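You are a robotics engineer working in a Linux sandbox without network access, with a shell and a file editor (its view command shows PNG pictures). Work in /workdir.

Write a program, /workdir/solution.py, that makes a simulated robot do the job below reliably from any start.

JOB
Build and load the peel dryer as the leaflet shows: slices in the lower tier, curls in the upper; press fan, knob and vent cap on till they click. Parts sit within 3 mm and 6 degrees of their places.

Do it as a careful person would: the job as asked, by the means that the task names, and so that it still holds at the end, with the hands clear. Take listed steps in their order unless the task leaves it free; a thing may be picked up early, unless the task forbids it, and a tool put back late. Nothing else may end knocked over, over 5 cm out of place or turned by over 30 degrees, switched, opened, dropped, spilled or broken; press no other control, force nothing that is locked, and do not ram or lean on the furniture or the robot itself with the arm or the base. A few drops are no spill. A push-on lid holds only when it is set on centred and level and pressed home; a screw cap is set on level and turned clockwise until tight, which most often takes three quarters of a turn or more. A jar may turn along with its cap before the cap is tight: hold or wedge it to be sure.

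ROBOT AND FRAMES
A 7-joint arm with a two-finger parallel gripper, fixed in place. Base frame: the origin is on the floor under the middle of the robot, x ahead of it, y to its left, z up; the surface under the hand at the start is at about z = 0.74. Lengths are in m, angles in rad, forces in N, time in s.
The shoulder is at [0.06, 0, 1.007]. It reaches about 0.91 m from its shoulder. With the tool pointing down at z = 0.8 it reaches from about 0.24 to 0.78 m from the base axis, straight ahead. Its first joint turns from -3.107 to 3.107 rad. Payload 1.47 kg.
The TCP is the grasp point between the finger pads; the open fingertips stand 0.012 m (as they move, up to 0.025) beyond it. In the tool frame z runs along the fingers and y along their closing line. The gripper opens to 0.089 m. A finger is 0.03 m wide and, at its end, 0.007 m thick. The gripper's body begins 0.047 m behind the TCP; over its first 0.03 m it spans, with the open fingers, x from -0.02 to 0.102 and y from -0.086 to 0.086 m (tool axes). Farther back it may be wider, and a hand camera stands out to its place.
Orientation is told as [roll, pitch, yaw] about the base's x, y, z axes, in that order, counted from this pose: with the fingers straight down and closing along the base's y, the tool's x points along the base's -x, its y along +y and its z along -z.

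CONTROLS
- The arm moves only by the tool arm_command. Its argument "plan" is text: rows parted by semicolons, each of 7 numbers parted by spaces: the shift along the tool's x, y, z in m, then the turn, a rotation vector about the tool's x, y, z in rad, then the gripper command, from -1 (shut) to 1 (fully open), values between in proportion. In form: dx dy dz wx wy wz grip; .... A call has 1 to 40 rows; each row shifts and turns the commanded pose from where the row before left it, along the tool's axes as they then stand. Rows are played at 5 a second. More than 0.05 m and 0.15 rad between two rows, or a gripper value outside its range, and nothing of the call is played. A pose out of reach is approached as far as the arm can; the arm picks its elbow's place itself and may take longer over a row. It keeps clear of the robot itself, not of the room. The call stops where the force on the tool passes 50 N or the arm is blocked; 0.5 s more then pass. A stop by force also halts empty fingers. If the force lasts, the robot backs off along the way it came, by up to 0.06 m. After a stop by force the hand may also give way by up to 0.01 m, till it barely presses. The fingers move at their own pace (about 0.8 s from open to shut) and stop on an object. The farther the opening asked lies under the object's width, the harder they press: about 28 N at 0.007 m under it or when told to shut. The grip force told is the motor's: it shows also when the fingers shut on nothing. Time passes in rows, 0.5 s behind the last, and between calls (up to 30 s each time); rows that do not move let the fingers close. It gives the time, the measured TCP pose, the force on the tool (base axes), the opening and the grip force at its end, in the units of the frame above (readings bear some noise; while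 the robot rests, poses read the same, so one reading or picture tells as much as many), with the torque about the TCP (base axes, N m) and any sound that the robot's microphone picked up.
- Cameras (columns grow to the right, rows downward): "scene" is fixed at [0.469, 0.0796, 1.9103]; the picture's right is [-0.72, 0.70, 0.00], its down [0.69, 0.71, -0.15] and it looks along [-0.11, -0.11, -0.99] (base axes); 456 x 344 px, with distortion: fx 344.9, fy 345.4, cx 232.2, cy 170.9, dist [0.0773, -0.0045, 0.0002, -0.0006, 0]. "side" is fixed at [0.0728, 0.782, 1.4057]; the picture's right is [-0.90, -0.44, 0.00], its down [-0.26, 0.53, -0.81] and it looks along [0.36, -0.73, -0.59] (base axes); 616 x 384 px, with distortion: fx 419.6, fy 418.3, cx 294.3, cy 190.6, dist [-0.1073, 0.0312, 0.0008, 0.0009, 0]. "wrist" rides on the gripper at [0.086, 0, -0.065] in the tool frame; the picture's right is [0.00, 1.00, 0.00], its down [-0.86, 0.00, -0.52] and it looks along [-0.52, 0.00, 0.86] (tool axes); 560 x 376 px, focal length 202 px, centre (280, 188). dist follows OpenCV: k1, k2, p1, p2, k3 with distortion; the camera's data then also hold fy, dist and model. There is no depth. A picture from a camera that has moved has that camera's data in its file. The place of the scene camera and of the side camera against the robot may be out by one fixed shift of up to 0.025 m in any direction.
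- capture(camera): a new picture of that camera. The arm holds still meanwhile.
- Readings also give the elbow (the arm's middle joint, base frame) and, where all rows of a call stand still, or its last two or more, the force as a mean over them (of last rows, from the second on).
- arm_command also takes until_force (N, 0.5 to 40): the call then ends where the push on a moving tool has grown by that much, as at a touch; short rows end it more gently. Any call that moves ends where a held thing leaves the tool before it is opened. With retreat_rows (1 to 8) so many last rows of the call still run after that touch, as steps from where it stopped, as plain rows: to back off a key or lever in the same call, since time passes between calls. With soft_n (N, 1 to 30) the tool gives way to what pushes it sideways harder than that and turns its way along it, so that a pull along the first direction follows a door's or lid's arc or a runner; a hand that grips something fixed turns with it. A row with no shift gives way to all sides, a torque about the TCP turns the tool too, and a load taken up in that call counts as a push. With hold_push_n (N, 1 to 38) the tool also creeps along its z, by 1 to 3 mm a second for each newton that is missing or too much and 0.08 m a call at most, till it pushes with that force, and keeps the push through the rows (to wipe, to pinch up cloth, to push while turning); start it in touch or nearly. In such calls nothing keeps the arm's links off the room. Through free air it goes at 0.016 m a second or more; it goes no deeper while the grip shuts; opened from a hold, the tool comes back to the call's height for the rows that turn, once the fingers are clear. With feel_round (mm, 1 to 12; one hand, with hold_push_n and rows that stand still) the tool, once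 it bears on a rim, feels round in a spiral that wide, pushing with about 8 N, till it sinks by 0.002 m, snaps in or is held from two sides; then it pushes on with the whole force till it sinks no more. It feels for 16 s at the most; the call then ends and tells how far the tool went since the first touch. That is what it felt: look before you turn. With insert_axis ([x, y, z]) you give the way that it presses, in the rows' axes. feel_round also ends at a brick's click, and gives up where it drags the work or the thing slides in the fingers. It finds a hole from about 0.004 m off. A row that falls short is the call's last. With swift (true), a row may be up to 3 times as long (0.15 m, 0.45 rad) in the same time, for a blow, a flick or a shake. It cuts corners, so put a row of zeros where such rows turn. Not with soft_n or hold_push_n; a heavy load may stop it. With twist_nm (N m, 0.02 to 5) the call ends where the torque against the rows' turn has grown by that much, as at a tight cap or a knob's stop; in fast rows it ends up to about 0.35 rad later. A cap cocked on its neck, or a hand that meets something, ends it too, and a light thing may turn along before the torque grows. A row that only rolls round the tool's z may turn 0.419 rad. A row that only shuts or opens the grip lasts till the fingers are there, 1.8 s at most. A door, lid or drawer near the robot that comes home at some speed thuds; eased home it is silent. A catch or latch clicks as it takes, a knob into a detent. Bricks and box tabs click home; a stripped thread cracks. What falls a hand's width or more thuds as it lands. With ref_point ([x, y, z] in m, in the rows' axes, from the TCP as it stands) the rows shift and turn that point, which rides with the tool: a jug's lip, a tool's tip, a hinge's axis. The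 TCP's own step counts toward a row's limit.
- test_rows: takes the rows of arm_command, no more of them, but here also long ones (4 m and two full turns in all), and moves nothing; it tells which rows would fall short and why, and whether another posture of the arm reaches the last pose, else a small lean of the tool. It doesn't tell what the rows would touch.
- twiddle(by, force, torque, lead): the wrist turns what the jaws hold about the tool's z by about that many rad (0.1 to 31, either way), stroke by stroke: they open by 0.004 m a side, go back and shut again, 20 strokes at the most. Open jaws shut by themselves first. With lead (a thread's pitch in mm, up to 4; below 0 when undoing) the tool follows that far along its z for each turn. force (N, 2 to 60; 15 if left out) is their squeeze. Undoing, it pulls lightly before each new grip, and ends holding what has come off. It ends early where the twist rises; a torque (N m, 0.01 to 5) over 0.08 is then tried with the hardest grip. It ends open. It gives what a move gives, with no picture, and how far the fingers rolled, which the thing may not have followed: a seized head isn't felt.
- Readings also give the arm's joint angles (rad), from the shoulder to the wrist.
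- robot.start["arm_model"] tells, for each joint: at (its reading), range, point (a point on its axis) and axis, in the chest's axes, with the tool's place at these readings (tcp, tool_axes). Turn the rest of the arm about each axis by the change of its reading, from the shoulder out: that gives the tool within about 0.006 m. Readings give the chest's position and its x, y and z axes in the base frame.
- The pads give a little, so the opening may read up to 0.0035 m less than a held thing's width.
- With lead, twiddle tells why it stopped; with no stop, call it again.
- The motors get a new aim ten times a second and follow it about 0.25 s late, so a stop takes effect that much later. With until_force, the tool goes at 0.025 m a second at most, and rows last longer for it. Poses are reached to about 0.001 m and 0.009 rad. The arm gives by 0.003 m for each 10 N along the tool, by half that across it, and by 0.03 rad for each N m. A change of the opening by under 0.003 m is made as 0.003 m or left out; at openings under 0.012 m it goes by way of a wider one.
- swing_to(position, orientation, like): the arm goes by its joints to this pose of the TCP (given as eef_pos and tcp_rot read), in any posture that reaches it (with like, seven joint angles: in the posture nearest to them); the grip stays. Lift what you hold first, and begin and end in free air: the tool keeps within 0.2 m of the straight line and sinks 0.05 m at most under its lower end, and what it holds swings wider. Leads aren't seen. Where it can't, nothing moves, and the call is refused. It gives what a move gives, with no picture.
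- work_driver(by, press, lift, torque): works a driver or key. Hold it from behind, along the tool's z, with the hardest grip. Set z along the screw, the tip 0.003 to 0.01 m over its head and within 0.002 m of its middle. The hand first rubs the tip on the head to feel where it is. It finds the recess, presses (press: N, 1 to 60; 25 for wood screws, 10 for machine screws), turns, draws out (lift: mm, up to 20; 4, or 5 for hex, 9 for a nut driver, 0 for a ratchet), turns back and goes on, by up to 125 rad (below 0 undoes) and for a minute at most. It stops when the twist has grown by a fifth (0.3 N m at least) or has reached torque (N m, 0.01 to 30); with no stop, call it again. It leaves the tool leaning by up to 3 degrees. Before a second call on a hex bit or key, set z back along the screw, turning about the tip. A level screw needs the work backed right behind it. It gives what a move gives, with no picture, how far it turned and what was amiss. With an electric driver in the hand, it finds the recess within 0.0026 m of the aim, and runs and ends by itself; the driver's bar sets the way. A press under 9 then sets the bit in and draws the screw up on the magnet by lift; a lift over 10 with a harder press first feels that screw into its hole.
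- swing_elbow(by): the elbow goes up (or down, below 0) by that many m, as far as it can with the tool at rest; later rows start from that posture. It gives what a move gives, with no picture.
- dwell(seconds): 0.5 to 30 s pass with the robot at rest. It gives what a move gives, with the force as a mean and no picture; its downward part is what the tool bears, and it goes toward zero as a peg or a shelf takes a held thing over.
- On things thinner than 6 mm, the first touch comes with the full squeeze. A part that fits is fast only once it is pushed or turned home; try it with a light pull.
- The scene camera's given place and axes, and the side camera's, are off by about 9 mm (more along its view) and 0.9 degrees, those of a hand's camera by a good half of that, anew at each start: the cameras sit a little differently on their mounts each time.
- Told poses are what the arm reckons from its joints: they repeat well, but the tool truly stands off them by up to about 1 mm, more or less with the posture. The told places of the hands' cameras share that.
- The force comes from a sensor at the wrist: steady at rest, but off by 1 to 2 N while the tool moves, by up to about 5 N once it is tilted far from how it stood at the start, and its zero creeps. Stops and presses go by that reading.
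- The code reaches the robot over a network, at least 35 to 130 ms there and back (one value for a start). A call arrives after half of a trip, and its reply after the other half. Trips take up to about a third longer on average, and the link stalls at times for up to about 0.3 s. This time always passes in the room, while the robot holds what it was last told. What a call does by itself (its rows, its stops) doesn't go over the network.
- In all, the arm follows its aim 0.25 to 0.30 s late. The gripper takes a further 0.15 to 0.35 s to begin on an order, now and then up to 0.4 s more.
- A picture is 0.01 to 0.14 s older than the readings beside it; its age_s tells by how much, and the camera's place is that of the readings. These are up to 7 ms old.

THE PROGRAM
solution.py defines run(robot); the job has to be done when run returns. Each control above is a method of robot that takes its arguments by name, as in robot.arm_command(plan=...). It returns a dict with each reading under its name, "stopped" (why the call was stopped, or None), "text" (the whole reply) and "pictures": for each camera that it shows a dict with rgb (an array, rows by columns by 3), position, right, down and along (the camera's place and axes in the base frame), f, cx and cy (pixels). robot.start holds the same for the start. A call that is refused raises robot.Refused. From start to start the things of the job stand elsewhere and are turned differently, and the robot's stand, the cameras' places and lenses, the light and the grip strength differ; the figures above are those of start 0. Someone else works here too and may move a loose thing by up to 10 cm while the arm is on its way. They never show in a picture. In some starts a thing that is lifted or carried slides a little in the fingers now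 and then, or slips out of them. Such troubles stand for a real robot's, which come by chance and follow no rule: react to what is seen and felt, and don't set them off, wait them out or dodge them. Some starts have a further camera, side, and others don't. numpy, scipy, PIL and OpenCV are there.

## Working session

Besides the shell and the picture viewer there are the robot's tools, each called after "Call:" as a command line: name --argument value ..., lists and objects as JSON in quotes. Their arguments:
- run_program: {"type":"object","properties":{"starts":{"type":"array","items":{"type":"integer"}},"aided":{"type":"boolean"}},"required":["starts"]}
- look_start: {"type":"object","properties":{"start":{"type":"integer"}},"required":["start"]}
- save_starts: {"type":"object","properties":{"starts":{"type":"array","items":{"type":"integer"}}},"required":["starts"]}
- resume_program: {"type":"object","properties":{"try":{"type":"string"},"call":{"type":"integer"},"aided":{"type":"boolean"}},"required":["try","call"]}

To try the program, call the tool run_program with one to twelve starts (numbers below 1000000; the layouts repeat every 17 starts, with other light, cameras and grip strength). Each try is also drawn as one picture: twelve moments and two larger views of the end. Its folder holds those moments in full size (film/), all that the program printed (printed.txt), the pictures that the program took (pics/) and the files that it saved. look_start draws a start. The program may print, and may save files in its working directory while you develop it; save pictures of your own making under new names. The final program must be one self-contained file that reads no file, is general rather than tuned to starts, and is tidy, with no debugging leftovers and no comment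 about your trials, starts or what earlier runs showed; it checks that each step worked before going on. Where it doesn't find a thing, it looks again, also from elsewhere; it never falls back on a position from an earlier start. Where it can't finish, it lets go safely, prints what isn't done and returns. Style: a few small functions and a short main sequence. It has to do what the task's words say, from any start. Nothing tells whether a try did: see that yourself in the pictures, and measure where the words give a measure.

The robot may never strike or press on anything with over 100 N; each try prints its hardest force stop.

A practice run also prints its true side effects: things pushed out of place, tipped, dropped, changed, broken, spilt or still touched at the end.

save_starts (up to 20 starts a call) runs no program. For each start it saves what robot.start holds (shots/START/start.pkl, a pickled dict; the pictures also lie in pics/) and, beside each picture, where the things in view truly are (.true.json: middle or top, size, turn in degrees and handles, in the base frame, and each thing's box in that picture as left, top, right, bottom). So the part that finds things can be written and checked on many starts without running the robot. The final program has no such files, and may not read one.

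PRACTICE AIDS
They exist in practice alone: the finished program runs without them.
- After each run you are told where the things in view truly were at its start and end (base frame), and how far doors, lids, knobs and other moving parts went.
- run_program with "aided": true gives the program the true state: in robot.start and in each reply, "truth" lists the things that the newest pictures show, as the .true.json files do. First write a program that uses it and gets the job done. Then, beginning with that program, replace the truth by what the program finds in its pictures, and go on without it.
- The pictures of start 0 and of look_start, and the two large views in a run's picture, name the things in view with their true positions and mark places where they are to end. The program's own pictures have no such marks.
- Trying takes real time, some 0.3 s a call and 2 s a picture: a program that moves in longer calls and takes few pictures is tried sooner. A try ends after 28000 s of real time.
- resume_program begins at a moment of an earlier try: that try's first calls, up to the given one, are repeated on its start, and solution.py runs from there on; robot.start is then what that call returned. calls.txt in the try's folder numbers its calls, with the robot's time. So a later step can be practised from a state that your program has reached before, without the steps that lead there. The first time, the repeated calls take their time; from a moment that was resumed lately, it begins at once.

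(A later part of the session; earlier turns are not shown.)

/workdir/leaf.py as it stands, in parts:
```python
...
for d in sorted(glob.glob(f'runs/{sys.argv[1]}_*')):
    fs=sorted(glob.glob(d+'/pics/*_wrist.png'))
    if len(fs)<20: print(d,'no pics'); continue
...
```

Call:
run_program --starts '[183,184,185,186,187,188,189,190,191,192,193,194]'

```text
start 183: the program ran to its end; ended at 1142 s after 649 calls; force stops 0; side effects: none; picture: runs/047_start183/film.png
truly, at the start (base frame, m): peel dryer base middle [0.474, 0.353, 0.776], turned -45.0 degrees; air filter middle [0.812, 0.132, 0.775], turned -45.0 degrees; fan guard middle [0.257, 0.4, 0.756], turned -41.0 degrees; drying tier middle [0.129, 0.513, 0.768], turned -41.0 degrees; mandarin slice middle [0.494, 0.161, 0.759], turned -45.0 degrees; mandarin slice middle [0.551, 0.104, 0.759], turned -45.0 degrees; mandarin slice middle [0.607, 0.047, 0.759], turned -45.0 degrees; mandarin slice middle [0.664, -0.009, 0.759], turned -45.0 degrees; drying tier middle [0.369, 0.528, 0.768], turned -41.0 degrees; peel curl middle [0.561, 0.206, 0.759], turned -117.0 degrees; peel curl middle [0.625, 0.178, 0.759], turned 25.0 degrees; peel curl middle [0.491, 0.047, 0.756], turned -103.0 degrees; peel curl middle [0.75, 0.052, 0.759], turned 76.0 degrees; dryer lid middle [0.227, 0.683, 0.759], turned 74.0 degrees; fan middle [0.643, 0.306, 0.758], turned -45.0 degrees; vent cap middle [0.69, 0.212, 0.758], turned 14.0 degrees
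truly, at the end (base frame, m): peel dryer base middle [0.474, 0.353, 0.776], turned -45.0 degrees; air filter middle [0.54, 0.321, 0.773], turned -45.0 degrees; fan guard middle [0.485, 0.376, 0.796], turned -45.0 degrees; drying tier middle [0.486, 0.376, 0.86], turned -45.0 degrees; mandarin slice middle [0.529, 0.376, 0.816], turned -59.0 degrees; mandarin slice middle [0.485, 0.419, 0.816], turned 31.0 degrees; mandarin slice middle [0.443, 0.375, 0.816], turned -31.0 degrees; mandarin slice middle [0.486, 0.332, 0.816], turned 45.0 degrees; drying tier middle [0.486, 0.376, 0.826], turned -45.0 degrees; peel curl middle [0.53, 0.376, 0.857], turned -132.0 degrees; peel curl middle [0.443, 0.375, 0.857], turned 10.0 degrees; peel curl middle [0.487, 0.33, 0.857], turned -127.0 degrees; peel curl middle [0.486, 0.42, 0.857], turned 166.0 degrees; dryer lid middle [0.485, 0.376, 0.885], turned 45.0 degrees; fan middle [0.485, 0.376, 0.775], turned -90.0 degrees; vent cap middle [0.485, 0.376, 0.897], turned 45.0 degrees
Trying again: the fingers missed the curl.
The dryer is built and loaded.

start 184: the program ran to its end; ended at 1105 s after 642 calls; force stops 0; side effects: none; picture: runs/047_start184/film.png
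truly, at the start (base frame, m): peel dryer base middle [0.394, 0.419, 0.776], turned -49.0 degrees; air filter middle [0.742, 0.203, 0.775], turned -45.0 degrees; fan guard middle [0.189, 0.473, 0.756], turned -45.0 degrees; drying tier middle [0.052, 0.64, 0.768], turned 84.0 degrees; mandarin slice middle [0.424, 0.231, 0.759], turned -45.0 degrees; mandarin slice middle [0.48, 0.175, 0.759], turned -45.0 degrees; mandarin slice middle [0.537, 0.118, 0.759], turned -45.0 degrees; mandarin slice middle [0.593, 0.062, 0.759], turned -45.0 degrees; drying tier middle [0.309, 0.593, 0.768], turned -45.0 degrees; peel curl middle [0.478, 0.302, 0.759], turned -160.0 degrees; peel curl middle [0.533, 0.225, 0.759], turned 47.0 degrees; peel curl middle [0.584, 0.188, 0.759], turned 154.0 degrees; peel curl middle [0.557, -0.019, 0.755], turned -56.0 degrees; dryer lid middle [0.2, 0.782, 0.757], turned -128.0 degrees; fan middle [0.697, 0.245, 0.758], turned -131.0 degrees; vent cap middle [0.607, 0.262, 0.758], turned -78.0 degrees
truly, at the end (base frame, m): peel dryer base middle [0.394, 0.419, 0.776], turned -49.0 degrees; air filter middle [0.458, 0.383, 0.773], turned -49.0 degrees; fan guard middle [0.406, 0.441, 0.796], turned -49.0 degrees; drying tier middle [0.406, 0.442, 0.86], turned 42.0 degrees; mandarin slice middle [0.41, 0.485, 0.816], turned 11.0 degrees; mandarin slice middle [0.405, 0.398, 0.816], turned -3.0 degrees; mandarin slice middle [0.451, 0.439, 0.816], turned -63.0 degrees; mandarin slice middle [0.363, 0.444, 0.816], turned -49.0 degrees; drying tier middle [0.407, 0.442, 0.826], turned -49.0 degrees; peel curl middle [0.405, 0.397, 0.857], turned -58.0 degrees; peel curl middle [0.408, 0.486, 0.857], turned 134.0 degrees; peel curl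 middle [0.451, 0.439, 0.857], turned 137.0 degrees; peel curl middle [0.362, 0.441, 0.857], turned -72.0 degrees; dryer lid middle [0.405, 0.442, 0.885], turned 41.0 degrees; fan middle [0.406, 0.441, 0.775], turned -60.0 degrees; vent cap middle [0.405, 0.442, 0.897], turned -66.0 degrees
The dryer is built and loaded.

start 185: the program ran to its end; ended at 1177 s after 685 calls; force stops 0; side effects: none; picture: runs/047_start185/film.png
truly, at the start (base frame, m): peel dryer base middle [0.513, -0.091, 0.776], turned -91.0 degrees; air filter middle [0.56, -0.491, 0.775], turned -91.0 degrees; fan guard middle [0.343, 0.108, 0.756], turned -121.0 degrees; drying tier middle [0.396, 0.339, 0.768], turned -153.0 degrees; mandarin slice middle [0.359, -0.243, 0.759], turned -91.0 degrees; mandarin slice middle [0.358, -0.323, 0.759], turned -91.0 degrees; mandarin slice middle [0.357, -0.403, 0.759], turned -91.0 degrees; mandarin slice middle [0.355, -0.483, 0.759], turned -91.0 degrees; drying tier middle [0.543, 0.116, 0.768], turned -90.0 degrees; peel curl middle [0.494, -0.295, 0.759], turned 36.0 degrees; peel curl middle [0.291, -0.424, 0.759], turned -115.0 degrees; peel curl middle [0.284, -0.327, 0.757], turned 89.0 degrees; peel curl middle [0.293, -0.226, 0.759], turned 174.0 degrees; dryer lid middle [0.602, 0.293, 0.759], turned -19.0 degrees; fan middle [0.567, -0.248, 0.758], turned -91.0 degrees; vent cap middle [0.719, -0.391, 0.75], turned -121.0 degrees
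truly, at the end (base frame, m): peel dryer base middle [0.513, -0.091, 0.776], turned -91.0 degrees; air filter middle [0.536, -0.161, 0.773], turned -91.0 degrees; fan guard middle [0.538, -0.083, 0.796], turned 89.0 degrees; drying tier middle [0.537, -0.084, 0.86], turned 179.0 degrees; mandarin slice middle [0.566, -0.115, 0.816], turned -92.0 degrees; mandarin slice middle [0.507, -0.052, 0.816], turned -82.0 degrees; mandarin slice middle [0.568, -0.052, 0.816], turned -33.0 degrees; mandarin slice middle [0.505, -0.114, 0.816], turned 12.0 degrees; drying tier middle [0.537, -0.083, 0.826], turned -91.0 degrees; peel curl middle [0.567, -0.115, 0.857], turned 20.0 degrees; peel curl middle [0.569, -0.054, 0.857], turned -11.0 degrees; peel curl middle [0.505, -0.115, 0.857], turned 163.0 degrees; peel curl middle [0.506, -0.052, 0.857], turned 128.0 degrees; dryer lid middle [0.537, -0.083, 0.885], turned -91.0 degrees; fan middle [0.537, -0.083, 0.775], turned -105.0 degrees; vent cap middle [0.537, -0.083, 0.897], turned 56.0 degrees
Trying again: the tier is not where it seemed.
Trying again: the slice is no longer in the fingers.
Trying again: the part slipped out of the fingers.
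The dryer is built and loaded.

start 186: the program ran to its end; ended at 1284 s after 700 calls; force stops 0; side effects: none; picture: runs/047_start186/film.png
truly, at the start (base frame, m): peel dryer base middle [0.474, -0.082, 0.776], turned -95.0 degrees; air filter middle [0.568, -0.481, 0.775], turned -90.0 degrees; fan guard middle [0.347, 0.135, 0.756], turned 92.0 degrees; drying tier middle [0.379, 0.296, 0.768], turned -96.0 degrees; mandarin slice middle [0.363, -0.236, 0.759], turned -90.0 degrees; mandarin slice middle [0.363, -0.316, 0.759], turned -90.0 degrees; mandarin slice middle [0.363, -0.396, 0.759], turned -90.0 degrees; mandarin slice middle [0.363, -0.476, 0.759], turned -90.0 degrees; drying tier middle [0.538, 0.101, 0.768], turned -90.0 degrees; peel curl middle [0.441, -0.384, 0.759], turned 180.0 degrees; peel curl middle [0.501, -0.302, 0.759], turned -134.0 degrees; peel curl middle [0.287, -0.204, 0.756], turned 133.0 degrees; peel curl middle [0.452, -0.493, 0.759], turned 75.0 degrees; dryer lid middle [0.596, 0.3, 0.758], turned -170.0 degrees; fan middle [0.591, -0.31, 0.758], turned -76.0 degrees; vent cap middle [0.734, -0.451, 0.75], turned 175.0 degrees
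truly, at the end (base frame, m): peel dryer base middle [0.474, -0.082, 0.776], turned -95.0 degrees; air filter middle [0.492, -0.154, 0.773], turned -95.0 degrees; fan guard middle [0.499, -0.076, 0.796], turned 175.0 degrees; drying tier middle [0.499, -0.076, 0.86], turned 175.0 degrees; mandarin slice middle [0.527, -0.109, 0.816], turned -96.0 degrees; mandarin slice middle [0.47, -0.042, 0.816], turned -82.0 degrees; mandarin slice middle [0.531, -0.048, 0.816], turned -13.0 degrees; mandarin slice middle [0.465, -0.105, 0.816], turned 8.0 degrees; drying tier middle [0.499, -0.076, 0.826], turned -95.0 degrees; peel curl middle [0.469, -0.042, 0.857], turned 173.0 degrees; peel curl middle [0.527, -0.11, 0.857], turned -154.0 degrees; peel curl middle [0.466, -0.105, 0.857], turned 45.0 degrees; peel curl middle [0.532, -0.048, 0.857], turned 161.0 degrees; dryer lid middle [0.498, -0.076, 0.885], turned 175.0 degrees; fan middle [0.499, -0.076, 0.775], turned -96.0 degrees; vent cap middle [0.498, -0.076, 0.897], turned 48.0 degrees
Trying again: the fingers missed the guard.
Trying again: the part slipped out of the fingers.
The dryer is built and loaded.

start 187: the program ran to its end; ended at 1131 s after 644 calls; force stops 0; side effects: none; picture: runs/047_start187/film.png
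truly, at the start (base frame, m): peel dryer base middle [0.44, -0.029, 0.776], turned -88.0 degrees; air filter middle [0.568, -0.431, 0.775], turned -90.0 degrees; fan guard middle [0.351, 0.175, 0.756], turned -94.0 degrees; drying tier middle [0.362, 0.344, 0.768], turned -94.0 degrees; mandarin slice middle [0.363, -0.186, 0.759], turned -90.0 degrees; mandarin slice middle [0.363, -0.266, 0.759], turned -90.0 degrees; mandarin slice middle [0.363, -0.346, 0.759], turned -90.0 degrees; mandarin slice middle [0.363, -0.426, 0.759], turned -90.0 degrees; drying tier middle [0.521, 0.164, 0.768], turned -94.0 degrees; peel curl middle [0.426, -0.196, 0.759], turned -1.0 degrees; peel curl middle [0.296, -0.288, 0.759], turned 116.0 degrees; peel curl middle [0.497, -0.335, 0.759], turned -44.0 degrees; peel curl middle [0.432, -0.415, 0.759], turned -52.0 degrees; dryer lid middle [0.53, 0.377, 0.759], turned 8.0 degrees; fan middle [0.676, -0.332, 0.75], turned 19.0 degrees; vent cap middle [0.736, -0.41, 0.75], turned 69.0 degrees
truly, at the end (base frame, m): peel dryer base middle [0.44, -0.029, 0.776], turned -88.0 degrees; air filter middle [0.466, -0.098, 0.773], turned -89.0 degrees; fan guard middle [0.463, -0.02, 0.796], turned -88.0 degrees; drying tier middle [0.465, -0.02, 0.86], turned -178.0 degrees; mandarin slice middle [0.497, -0.05, 0.816], turned -102.0 degrees; mandarin slice middle [0.495, 0.011, 0.816], turned -29.0 degrees; mandarin slice middle [0.432, 0.01, 0.816], turned -74.0 degrees; mandarin slice middle [0.435, -0.054, 0.816], turned -29.0 degrees; drying tier middle [0.464, -0.02, 0.826], turned -88.0 degrees; peel curl middle [0.496, -0.05, 0.857], turned -14.0 degrees; peel curl middle [0.432, 0.009, 0.857], turned 117.0 degrees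; peel curl middle [0.495, 0.012, 0.857], turned 33.0 degrees; peel curl middle [0.434, -0.053, 0.857], turned 40.0 degrees; dryer lid middle [0.464, -0.021, 0.885], turned 1.0 degrees; fan middle [0.464, -0.02, 0.775], turned 7.0 degrees; vent cap middle [0.464, -0.021, 0.897], turned 100.0 degrees
Trying again: the guard is not where it seemed.
The dryer is built and loaded.

start 188: the program ran to its end; ended at 1116 s after 619 calls; force stops 0; side effects: none; picture: runs/047_start188/film.png
truly, at the start (base frame, m): peel dryer base middle [0.403, 0.353, 0.776], turned -45.0 degrees; air filter middle [0.742, 0.132, 0.775], turned -45.0 degrees; fan guard middle [0.171, 0.371, 0.756], turned 144.0 degrees; drying tier middle [0.036, 0.51, 0.768], turned 49.0 degrees; mandarin slice middle [0.424, 0.161, 0.759], turned -45.0 degrees; mandarin slice middle [0.48, 0.104, 0.759], turned -45.0 degrees; mandarin slice middle [0.537, 0.047, 0.759], turned -45.0 degrees; mandarin slice middle [0.593, -0.009, 0.759], turned -45.0 degrees; drying tier middle [0.309, 0.523, 0.768], turned -45.0 degrees; peel curl middle [0.398, 0.069, 0.756], turned -35.0 degrees; peel curl middle [0.571, -0.082, 0.756], turned 37.0 degrees; peel curl middle [0.498, 0.189, 0.759], turned 94.0 degrees; peel curl middle [0.548, 0.15, 0.759], turned -36.0 degrees; dryer lid middle [0.159, 0.675, 0.759], turned -51.0 degrees; fan middle [0.568, 0.332, 0.758], turned -56.0 degrees; vent cap middle [0.706, 0.18, 0.758], turned -103.0 degrees
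truly, at the end (base frame, m): peel dryer base middle [0.403, 0.353, 0.776], turned -45.0 degrees; air filter middle [0.47, 0.321, 0.773], turned -45.0 degrees; fan guard middle [0.413, 0.376, 0.796], turned 135.0 degrees; drying tier middle [0.415, 0.376, 0.86], turned 46.0 degrees; mandarin slice middle [0.415, 0.42, 0.816], turned 14.0 degrees; mandarin slice middle [0.458, 0.377, 0.816], turned -59.0 degrees; mandarin slice middle [0.415, 0.332, 0.816], turned 60.0 degrees; mandarin slice middle [0.371, 0.375, 0.816], turned -45.0 degrees; drying tier middle [0.415, 0.376, 0.826], turned -45.0 degrees; peel curl middle [0.372, 0.375, 0.857], turned 129.0 degrees; peel curl middle [0.416, 0.332, 0.857], turned 128.0 degrees; peel curl middle [0.414, 0.42, 0.857], turned 170.0 degrees; peel curl middle [0.46, 0.375, 0.857], turned -40.0 degrees; dryer lid middle [0.414, 0.376, 0.885], turned -44.0 degrees; fan middle [0.414, 0.376, 0.775], turned 20.0 degrees; vent cap middle [0.414, 0.376, 0.897], turned -42.0 degrees
The dryer is built and loaded.

start 189: the program ran to its end; ended at 1815 s after 926 calls; force stops 0; side effects: none; picture: runs/047_start189/film.png
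truly, at the start (base frame, m): peel dryer base middle [0.53, 0.006, 0.776], turned -92.0 degrees; air filter middle [0.618, -0.381, 0.775], turned -90.0 degrees; fan guard middle [0.372, 0.197, 0.756], turned -10.0 degrees; drying tier middle [0.394, 0.438, 0.768], turned 25.0 degrees; mandarin slice middle [0.413, -0.136, 0.759], turned -90.0 degrees; mandarin slice middle [0.413, -0.216, 0.759], turned -90.0 degrees; mandarin slice middle [0.413, -0.296, 0.759], turned -90.0 degrees; mandarin slice middle [0.413, -0.376, 0.759], turned -90.0 degrees; drying tier middle [0.589, 0.209, 0.768], turned -90.0 degrees; peel curl middle [0.549, -0.211, 0.759], turned -79.0 degrees; peel curl middle [0.351, -0.329, 0.759], turned -85.0 degrees; peel curl middle [0.49, -0.277, 0.759], turned 70.0 degrees; peel curl middle [0.491, -0.363, 0.759], turned -163.0 degrees; dryer lid middle [0.635, 0.394, 0.759], turned 77.0 degrees; fan middle [0.562, -0.14, 0.758], turned 7.0 degrees; vent cap middle [0.782, -0.281, 0.75], turned 97.0 degrees
truly, at the end (base frame, m): peel dryer base middle [0.53, 0.005, 0.776], turned -92.0 degrees; air filter middle [0.551, -0.066, 0.773], turned -92.0 degrees; fan guard middle [0.555, 0.013, 0.796], turned -2.0 degrees; drying tier middle [0.553, 0.013, 0.86], turned -2.0 degrees; mandarin slice middle [0.585, 0.042, 0.816], turned -17.0 degrees; mandarin slice middle [0.583, -0.02, 0.816], turned -106.0 degrees; mandarin slice middle [0.521, -0.018, 0.816], turned -48.0 degrees; mandarin slice middle [0.523, 0.044, 0.816], turned -107.0 degrees; drying tier middle [0.553, 0.012, 0.826], turned -92.0 degrees; peel curl middle [0.521, -0.017, 0.857], turned -7.0 degrees; peel curl middle [0.523, 0.044, 0.857], turned -87.0 degrees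; peel curl middle [0.585, 0.042, 0.857], turned 142.0 degrees; peel curl middle [0.583, -0.019, 0.857], turned -167.0 degrees; dryer lid middle [0.554, 0.013, 0.885], turned -2.0 degrees; fan middle [0.554, 0.013, 0.775], turned 94.0 degrees; vent cap middle [0.863, -0.241, 0.75], turned 112.0 degrees
Trying again: the cap is not where it seemed.
Trying again: no cap was found that can be gripped.
Trying again: no cap was found that can be gripped.
Trying again: no cap was found that can be gripped.
Trying again: no cap was found that can be gripped.
Trying again: no cap was found that can be gripped.
Trying again: no cap was found that can be gripped.
Trying again: no cap was found that can be gripped.
Trying again: no cap was found that can be gripped.
Trying again: no cap was found that can be gripped.
Trying again: no cap was found that can be gripped.
Stopped: the cap could not be fitted. Not done: cap.

start 190: the program ran to its end; ended at 1082 s after 626 calls; force stops 0; side effects: none; picture: runs/047_start190/film.png
truly, at the start (base frame, m): peel dryer base middle [0.422, 0.018, 0.776], turned -89.0 degrees; air filter middle [0.568, -0.381, 0.775], turned -90.0 degrees; fan guard middle [0.367, 0.196, 0.756], turned -91.0 degrees; drying tier middle [0.325, 0.395, 0.768], turned -91.0 degrees; mandarin slice middle [0.363, -0.136, 0.759], turned -90.0 degrees; mandarin slice middle [0.363, -0.216, 0.759], turned -90.0 degrees; mandarin slice middle [0.363, -0.296, 0.759], turned -90.0 degrees; mandarin slice middle [0.363, -0.376, 0.759], turned -90.0 degrees; drying tier middle [0.537, 0.193, 0.768], turned -91.0 degrees; peel curl middle [0.296, -0.249, 0.759], turned -32.0 degrees; peel curl middle [0.469, -0.216, 0.759],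 turned -20.0 degrees; peel curl middle [0.481, -0.281, 0.759], turned -97.0 degrees; peel curl middle [0.482, -0.39, 0.759], turned 74.0 degrees; dryer lid middle [0.612, 0.373, 0.759], turned 84.0 degrees; fan middle [0.704, -0.287, 0.75], turned -149.0 degrees; vent cap middle [0.548, -0.27, 0.758], turned -170.0 degrees
truly, at the end (base frame, m): peel dryer base middle [0.422, 0.018, 0.776], turned -89.0 degrees; air filter middle [0.448, -0.051, 0.773], turned -89.0 degrees; fan guard middle [0.446, 0.028, 0.796], turned -89.0 degrees; drying tier middle [0.446, 0.027, 0.86], turned -178.0 degrees; mandarin slice middle [0.416, -0.005, 0.816], turned 16.0 degrees; mandarin slice middle [0.477, 0.057, 0.816], turned -43.0 degrees; mandarin slice middle [0.479, -0.005, 0.816], turned -89.0 degrees; mandarin slice middle [0.416, 0.057, 0.816], turned -88.0 degrees; drying tier middle [0.447, 0.026, 0.826], turned -89.0 degrees; peel curl middle [0.416, -0.005, 0.857], turned 61.0 degrees; peel curl middle [0.476, 0.059, 0.857], turned 57.0 degrees; peel curl middle [0.477, -0.003, 0.857], turned -109.0 degrees; peel curl middle [0.414, 0.057, 0.857], turned 61.0 degrees; dryer lid middle [0.446, 0.027, 0.885], turned 92.0 degrees; fan middle [0.446, 0.027, 0.775], turned -57.0 degrees; vent cap middle [0.446, 0.027, 0.897], turned -137.0 degrees
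The dryer is built and loaded.

start 191: the program ran to its end; ended at 1170 s after 638 calls; force stops 0; side effects: none; picture: runs/047_start191/film.png
truly, at the start (base frame, m): peel dryer base middle [0.391, 0.279, 0.776], turned 128.0 degrees; air filter middle [0.774, 0.094, 0.775], turned -45.0 degrees; fan guard middle [0.224, 0.367, 0.756], turned -45.0 degrees; drying tier middle [0.057, 0.544, 0.768], turned -139.0 degrees; mandarin slice middle [0.456, 0.124, 0.759], turned -45.0 degrees; mandarin slice middle [0.512, 0.067, 0.759], turned -45.0 degrees; mandarin slice middle [0.568, 0.01, 0.759], turned -45.0 degrees; mandarin slice middle [0.624, -0.047, 0.759], turned -45.0 degrees; drying tier middle [0.344, 0.487, 0.768], turned -45.0 degrees; peel curl middle [0.556, 0.11, 0.759], turned 61.0 degrees; peel curl middle [0.62, 0.155, 0.759], turned 57.0 degrees; peel curl middle [0.499, -0.013, 0.759], turned -115.0 degrees; peel curl middle [0.701, -0.017, 0.759], turned 29.0 degrees; dryer lid middle [0.242, 0.612, 0.759], turned -128.0 degrees; fan middle [0.633, 0.264, 0.758], turned 70.0 degrees; vent cap middle [0.691, 0.215, 0.758], turned 61.0 degrees
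truly, at the end (base frame, m): peel dryer base middle [0.391, 0.279, 0.776], turned 128.0 degrees; air filter middle [0.329, 0.319, 0.773], turned -52.0 degrees; fan guard middle [0.378, 0.258, 0.796], turned -51.0 degrees; drying tier middle [0.378, 0.257, 0.86], turned 128.0 degrees; mandarin slice middle [0.373, 0.214, 0.816], turned 52.0 degrees; mandarin slice middle [0.382, 0.299, 0.816], turned 38.0 degrees; mandarin slice middle [0.421, 0.251, 0.816], turned -52.0 degrees; mandarin slice middle [0.334, 0.262, 0.816], turned -52.0 degrees; drying tier middle [0.378, 0.257, 0.826], turned -51.0 degrees; peel curl middle [0.383, 0.301, 0.857], turned 130.0 degrees; peel curl middle [0.422, 0.253, 0.857], turned 36.0 degrees; peel curl middle [0.374, 0.213, 0.857], turned -32.0 degrees; peel curl middle [0.335, 0.262, 0.857], turned 21.0 degrees; dryer lid middle [0.378, 0.258, 0.885], turned -141.0 degrees; fan middle [0.378, 0.257, 0.775], turned -160.0 degrees; vent cap middle [0.378, 0.258, 0.897], turned 143.0 degrees
The dryer is built and loaded.

start 192: the program ran to its end; ended at 1269 s after 603 calls; force stops 0; side effects: none; picture: runs/047_start192/film.png
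truly, at the start (base frame, m): peel dryer base middle [0.372, 0.326, 0.776], turned -44.0 degrees; air filter middle [0.742, 0.132, 0.775], turned -45.0 degrees; fan guard middle [0.175, 0.373, 0.756], turned -148.0 degrees; drying tier middle [0.066, 0.514, 0.768], turned -44.0 degrees; mandarin slice middle [0.424, 0.161, 0.759], turned -45.0 degrees; mandarin slice middle [0.48, 0.104, 0.759], turned -45.0 degrees; mandarin slice middle [0.537, 0.047, 0.759], turned -45.0 degrees; mandarin slice middle [0.593, -0.009, 0.759], turned -45.0 degrees; drying tier middle [0.307, 0.516, 0.768], turned -44.0 degrees; peel curl middle [0.394, 0.07, 0.755], turned 24.0 degrees; peel curl middle [0.532, 0.166, 0.759], turned 82.0 degrees; peel curl middle [0.601, 0.094, 0.759], turned 128.0 degrees; peel curl middle [0.694, 0.083, 0.759], turned -168.0 degrees; dryer lid middle [0.234, 0.688, 0.759], turned 155.0 degrees; fan middle [0.818, 0.288, 0.75], turned -123.0 degrees; vent cap middle [0.716, 0.282, 0.75], turned -117.0 degrees
truly, at the end (base frame, m): peel dryer base middle [0.424, 0.346, 0.776], turned -47.0 degrees; air filter middle [0.479, 0.283, 0.773], turned -51.0 degrees; fan guard middle [0.175, 0.373, 0.756], turned -148.0 degrees; drying tier middle [0.066, 0.514, 0.768], turned -44.0 degrees; mandarin slice middle [0.424, 0.161, 0.759], turned -45.0 degrees; mandarin slice middle [0.48, 0.104, 0.759], turned -45.0 degrees; mandarin slice middle [0.537, 0.047, 0.759], turned -45.0 degrees; mandarin slice middle [0.593, -0.009, 0.759], turned -45.0 degrees; drying tier middle [0.307, 0.516, 0.768], turned -44.0 degrees; peel curl middle [0.394, 0.07, 0.755], turned 24.0 degrees; peel curl middle [0.532, 0.166, 0.759], turned 82.0 degrees; peel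 curl middle [0.601, 0.094, 0.759], turned 128.0 degrees; peel curl middle [0.694, 0.083, 0.759], turned -168.0 degrees; dryer lid middle [0.234, 0.688, 0.759], turned 155.0 degrees; fan middle [0.818, 0.288, 0.75], turned -123.0 degrees; vent cap middle [0.716, 0.282, 0.75], turned -117.0 degrees
Trying again: the filter did not lift.
Trying again: the part slipped out of the fingers.
Trying again: no filter was found that can be gripped.
Trying again: the filter has to be set down and gripped anew.
Trying again: the filter does not go in.
Trying again: the part slipped out of the fingers.
Trying again: the part slipped out of the fingers.
Trying again: no filter was found that can be gripped.
Stopped: the filter could not be fitted. Not done: filter, knob, fan, guard, tier, slice, tier, curl, lid, cap.

start 193: the program ran to its end; ended at 1275 s after 720 calls; force stops 0; side effects: none; picture: runs/047_start193/film.png
truly, at the start (base frame, m): peel dryer base middle [0.485, -0.035, 0.776], turned -90.0 degrees; air filter middle [0.555, -0.427, 0.775], turned -89.0 degrees; fan guard middle [0.368, 0.151, 0.756], turned 80.0 degrees; drying tier middle [0.346, 0.331, 0.768], turned -87.0 degrees; mandarin slice middle [0.347, -0.185, 0.759], turned -89.0 degrees; mandarin slice middle [0.348, -0.265, 0.759], turned -89.0 degrees; mandarin slice middle [0.349, -0.345, 0.759], turned -89.0 degrees; mandarin slice middle [0.35, -0.425, 0.759], turned -89.0 degrees; drying tier middle [0.526, 0.171, 0.768], turned -87.0 degrees; peel curl middle [0.418, -0.175, 0.759], turned -58.0 degrees; peel curl middle [0.468, -0.281, 0.759], turned 159.0 degrees; peel curl middle [0.474, -0.35, 0.759], turned -104.0 degrees; peel curl middle [0.47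, -0.455, 0.759], turned 115.0 degrees; dryer lid middle [0.511, 0.368, 0.759], turned 173.0 degrees; fan middle [0.665, -0.347, 0.75], turned -110.0 degrees; vent cap middle [0.545, -0.185, 0.758], turned 21.0 degrees
truly, at the end (base frame, m): peel dryer base middle [0.485, -0.035, 0.776], turned -90.0 degrees; air filter middle [0.509, -0.105, 0.773], turned -90.0 degrees; fan guard middle [0.509, -0.027, 0.796], turned 90.0 degrees; drying tier middle [0.509, -0.028, 0.86], turned -90.0 degrees; mandarin slice middle [0.541, -0.057, 0.816], turned -120.0 degrees; mandarin slice middle [0.541, 0.004, 0.816], turned 1.0 degrees; mandarin slice middle [0.479, 0.003, 0.816], turned -75.0 degrees; mandarin slice middle [0.479, -0.059, 0.816], turned 14.0 degrees; drying tier middle [0.51, -0.027, 0.826], turned -90.0 degrees; peel curl middle [0.477, 0.004, 0.857], turned -27.0 degrees; peel curl middle [0.54, -0.059, 0.857], turned 140.0 degrees; peel curl middle [0.54, 0.003, 0.857], turned -14.0 degrees; peel curl middle [0.477, -0.058, 0.857], turned -139.0 degrees; dryer lid middle [0.508, -0.027, 0.885], turned 90.0 degrees; fan middle [0.509, -0.027, 0.775], turned -125.0 degrees; vent cap middle [0.508, -0.027, 0.897], turned 98.0 degrees
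Trying again: the tier is not where it seemed.
The dryer is built and loaded.

start 194: the program ran to its end; ended at 1267 s after 702 calls; force stops 0; side effects: none; picture: runs/047_start194/film.png
truly, at the start (base frame, m): peel dryer base middle [0.428, 0.373, 0.776], turned -40.0 degrees; air filter middle [0.749, 0.122, 0.775], turned -42.0 degrees; fan guard middle [0.172, 0.368, 0.756], turned 130.0 degrees; drying tier middle [0.075, 0.567, 0.768], turned 159.0 degrees; mandarin slice middle [0.429, 0.136, 0.759], turned -42.0 degrees; mandarin slice middle [0.489, 0.082, 0.759], turned -42.0 degrees; mandarin slice middle [0.548, 0.028, 0.759], turned -42.0 degrees; mandarin slice middle [0.607, -0.026, 0.759], turned -42.0 degrees; drying tier middle [0.304, 0.517, 0.768], turned -46.0 degrees; peel curl middle [0.515, 0.24, 0.759], turned -77.0 degrees; peel curl middle [0.588, 0.095, 0.759], turned 7.0 degrees; peel curl middle [0.556, -0.076, 0.759], turned 66.0 degrees; peel curl middle [0.38, 0.098, 0.759], turned -54.0 degrees; dryer lid middle [0.217, 0.735, 0.757], turned 108.0 degrees; fan middle [0.571, 0.288, 0.758], turned -42.0 degrees; vent cap middle [0.709, 0.288, 0.75], turned 103.0 degrees
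truly, at the end (base frame, m): peel dryer base middle [0.427, 0.371, 0.776], turned -40.0 degrees; air filter middle [0.496, 0.344, 0.773], turned -40.0 degrees; fan guard middle [0.437, 0.395, 0.796], turned 140.0 degrees; drying tier middle [0.438, 0.395, 0.86], turned 140.0 degrees; mandarin slice middle [0.394, 0.39, 0.816], turned -127.0 degrees; mandarin slice middle [0.441, 0.352, 0.816], turned -23.0 degrees; mandarin slice middle [0.481, 0.399, 0.816], turned -37.0 degrees; mandarin slice middle [0.434, 0.438, 0.816], turned 61.0 degrees; drying tier middle [0.438, 0.395, 0.826], turned -40.0 degrees; peel curl middle [0.393, 0.392, 0.857], turned -72.0 degrees; peel curl middle [0.434, 0.439, 0.857], turned 91.0 degrees; peel curl middle [0.44, 0.351, 0.857], turned 174.0 degrees; peel curl middle [0.481, 0.398, 0.857], turned -64.0 degrees; dryer lid middle [0.437, 0.395, 0.885], turned 50.0 degrees; fan middle [0.437, 0.395, 0.775], turned -67.0 degrees; vent cap middle [0.437, 0.395, 0.897], turned -163.0 degrees
Trying again: the fingers missed the slice.
Trying again: the fingers missed the slice.
Trying again: the part slipped out of the fingers.
The dryer is built and loaded.
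```

```bash
cd /workdir
cat > wr.py <<'E'
"""usage: wr.py RUN t0 t1 [scale] [cols] -> o.png with the wrist pictures between these times"""
import glob,cv2,numpy as np,json,sys
d='runs/'+sys.argv[1]; t0,t1=map(float,sys.argv[2:4]); s=float(sys.argv[4]) if len(sys.argv)>4 else .5; n=int(sys.argv[5]) if len(sys.argv)>5 else 5
caps=[l.split() for l in open(d+'/calls.txt') if 'capture' in l]
fs=sorted(glob.glob(d+'/pics/*_wrist.png'))[1:]
ims=[]
for k,(c,f) in enumerate(zip(caps,fs)):
    if t0<float(c[1])<t1:
        im=cv2.resize(cv2.imread(f),None,fx=s,fy=s,interpolation=cv2.INTER_AREA); cv2.putText(im,f'p{k} c{c[0]} {c[1]}',(5,16),0,.5,(0,255,255),2); ims.append(im)
while len(ims)%n: ims.append(ims[0]*0)
cv2.imwrite('o.png',np.vstack([np.hstack(ims[i:i+n]) for i in range(0,len(ims),n)])); print(len(ims))
E
python wr.py 047_start192 60 620 .45 6
```

```text
48
```

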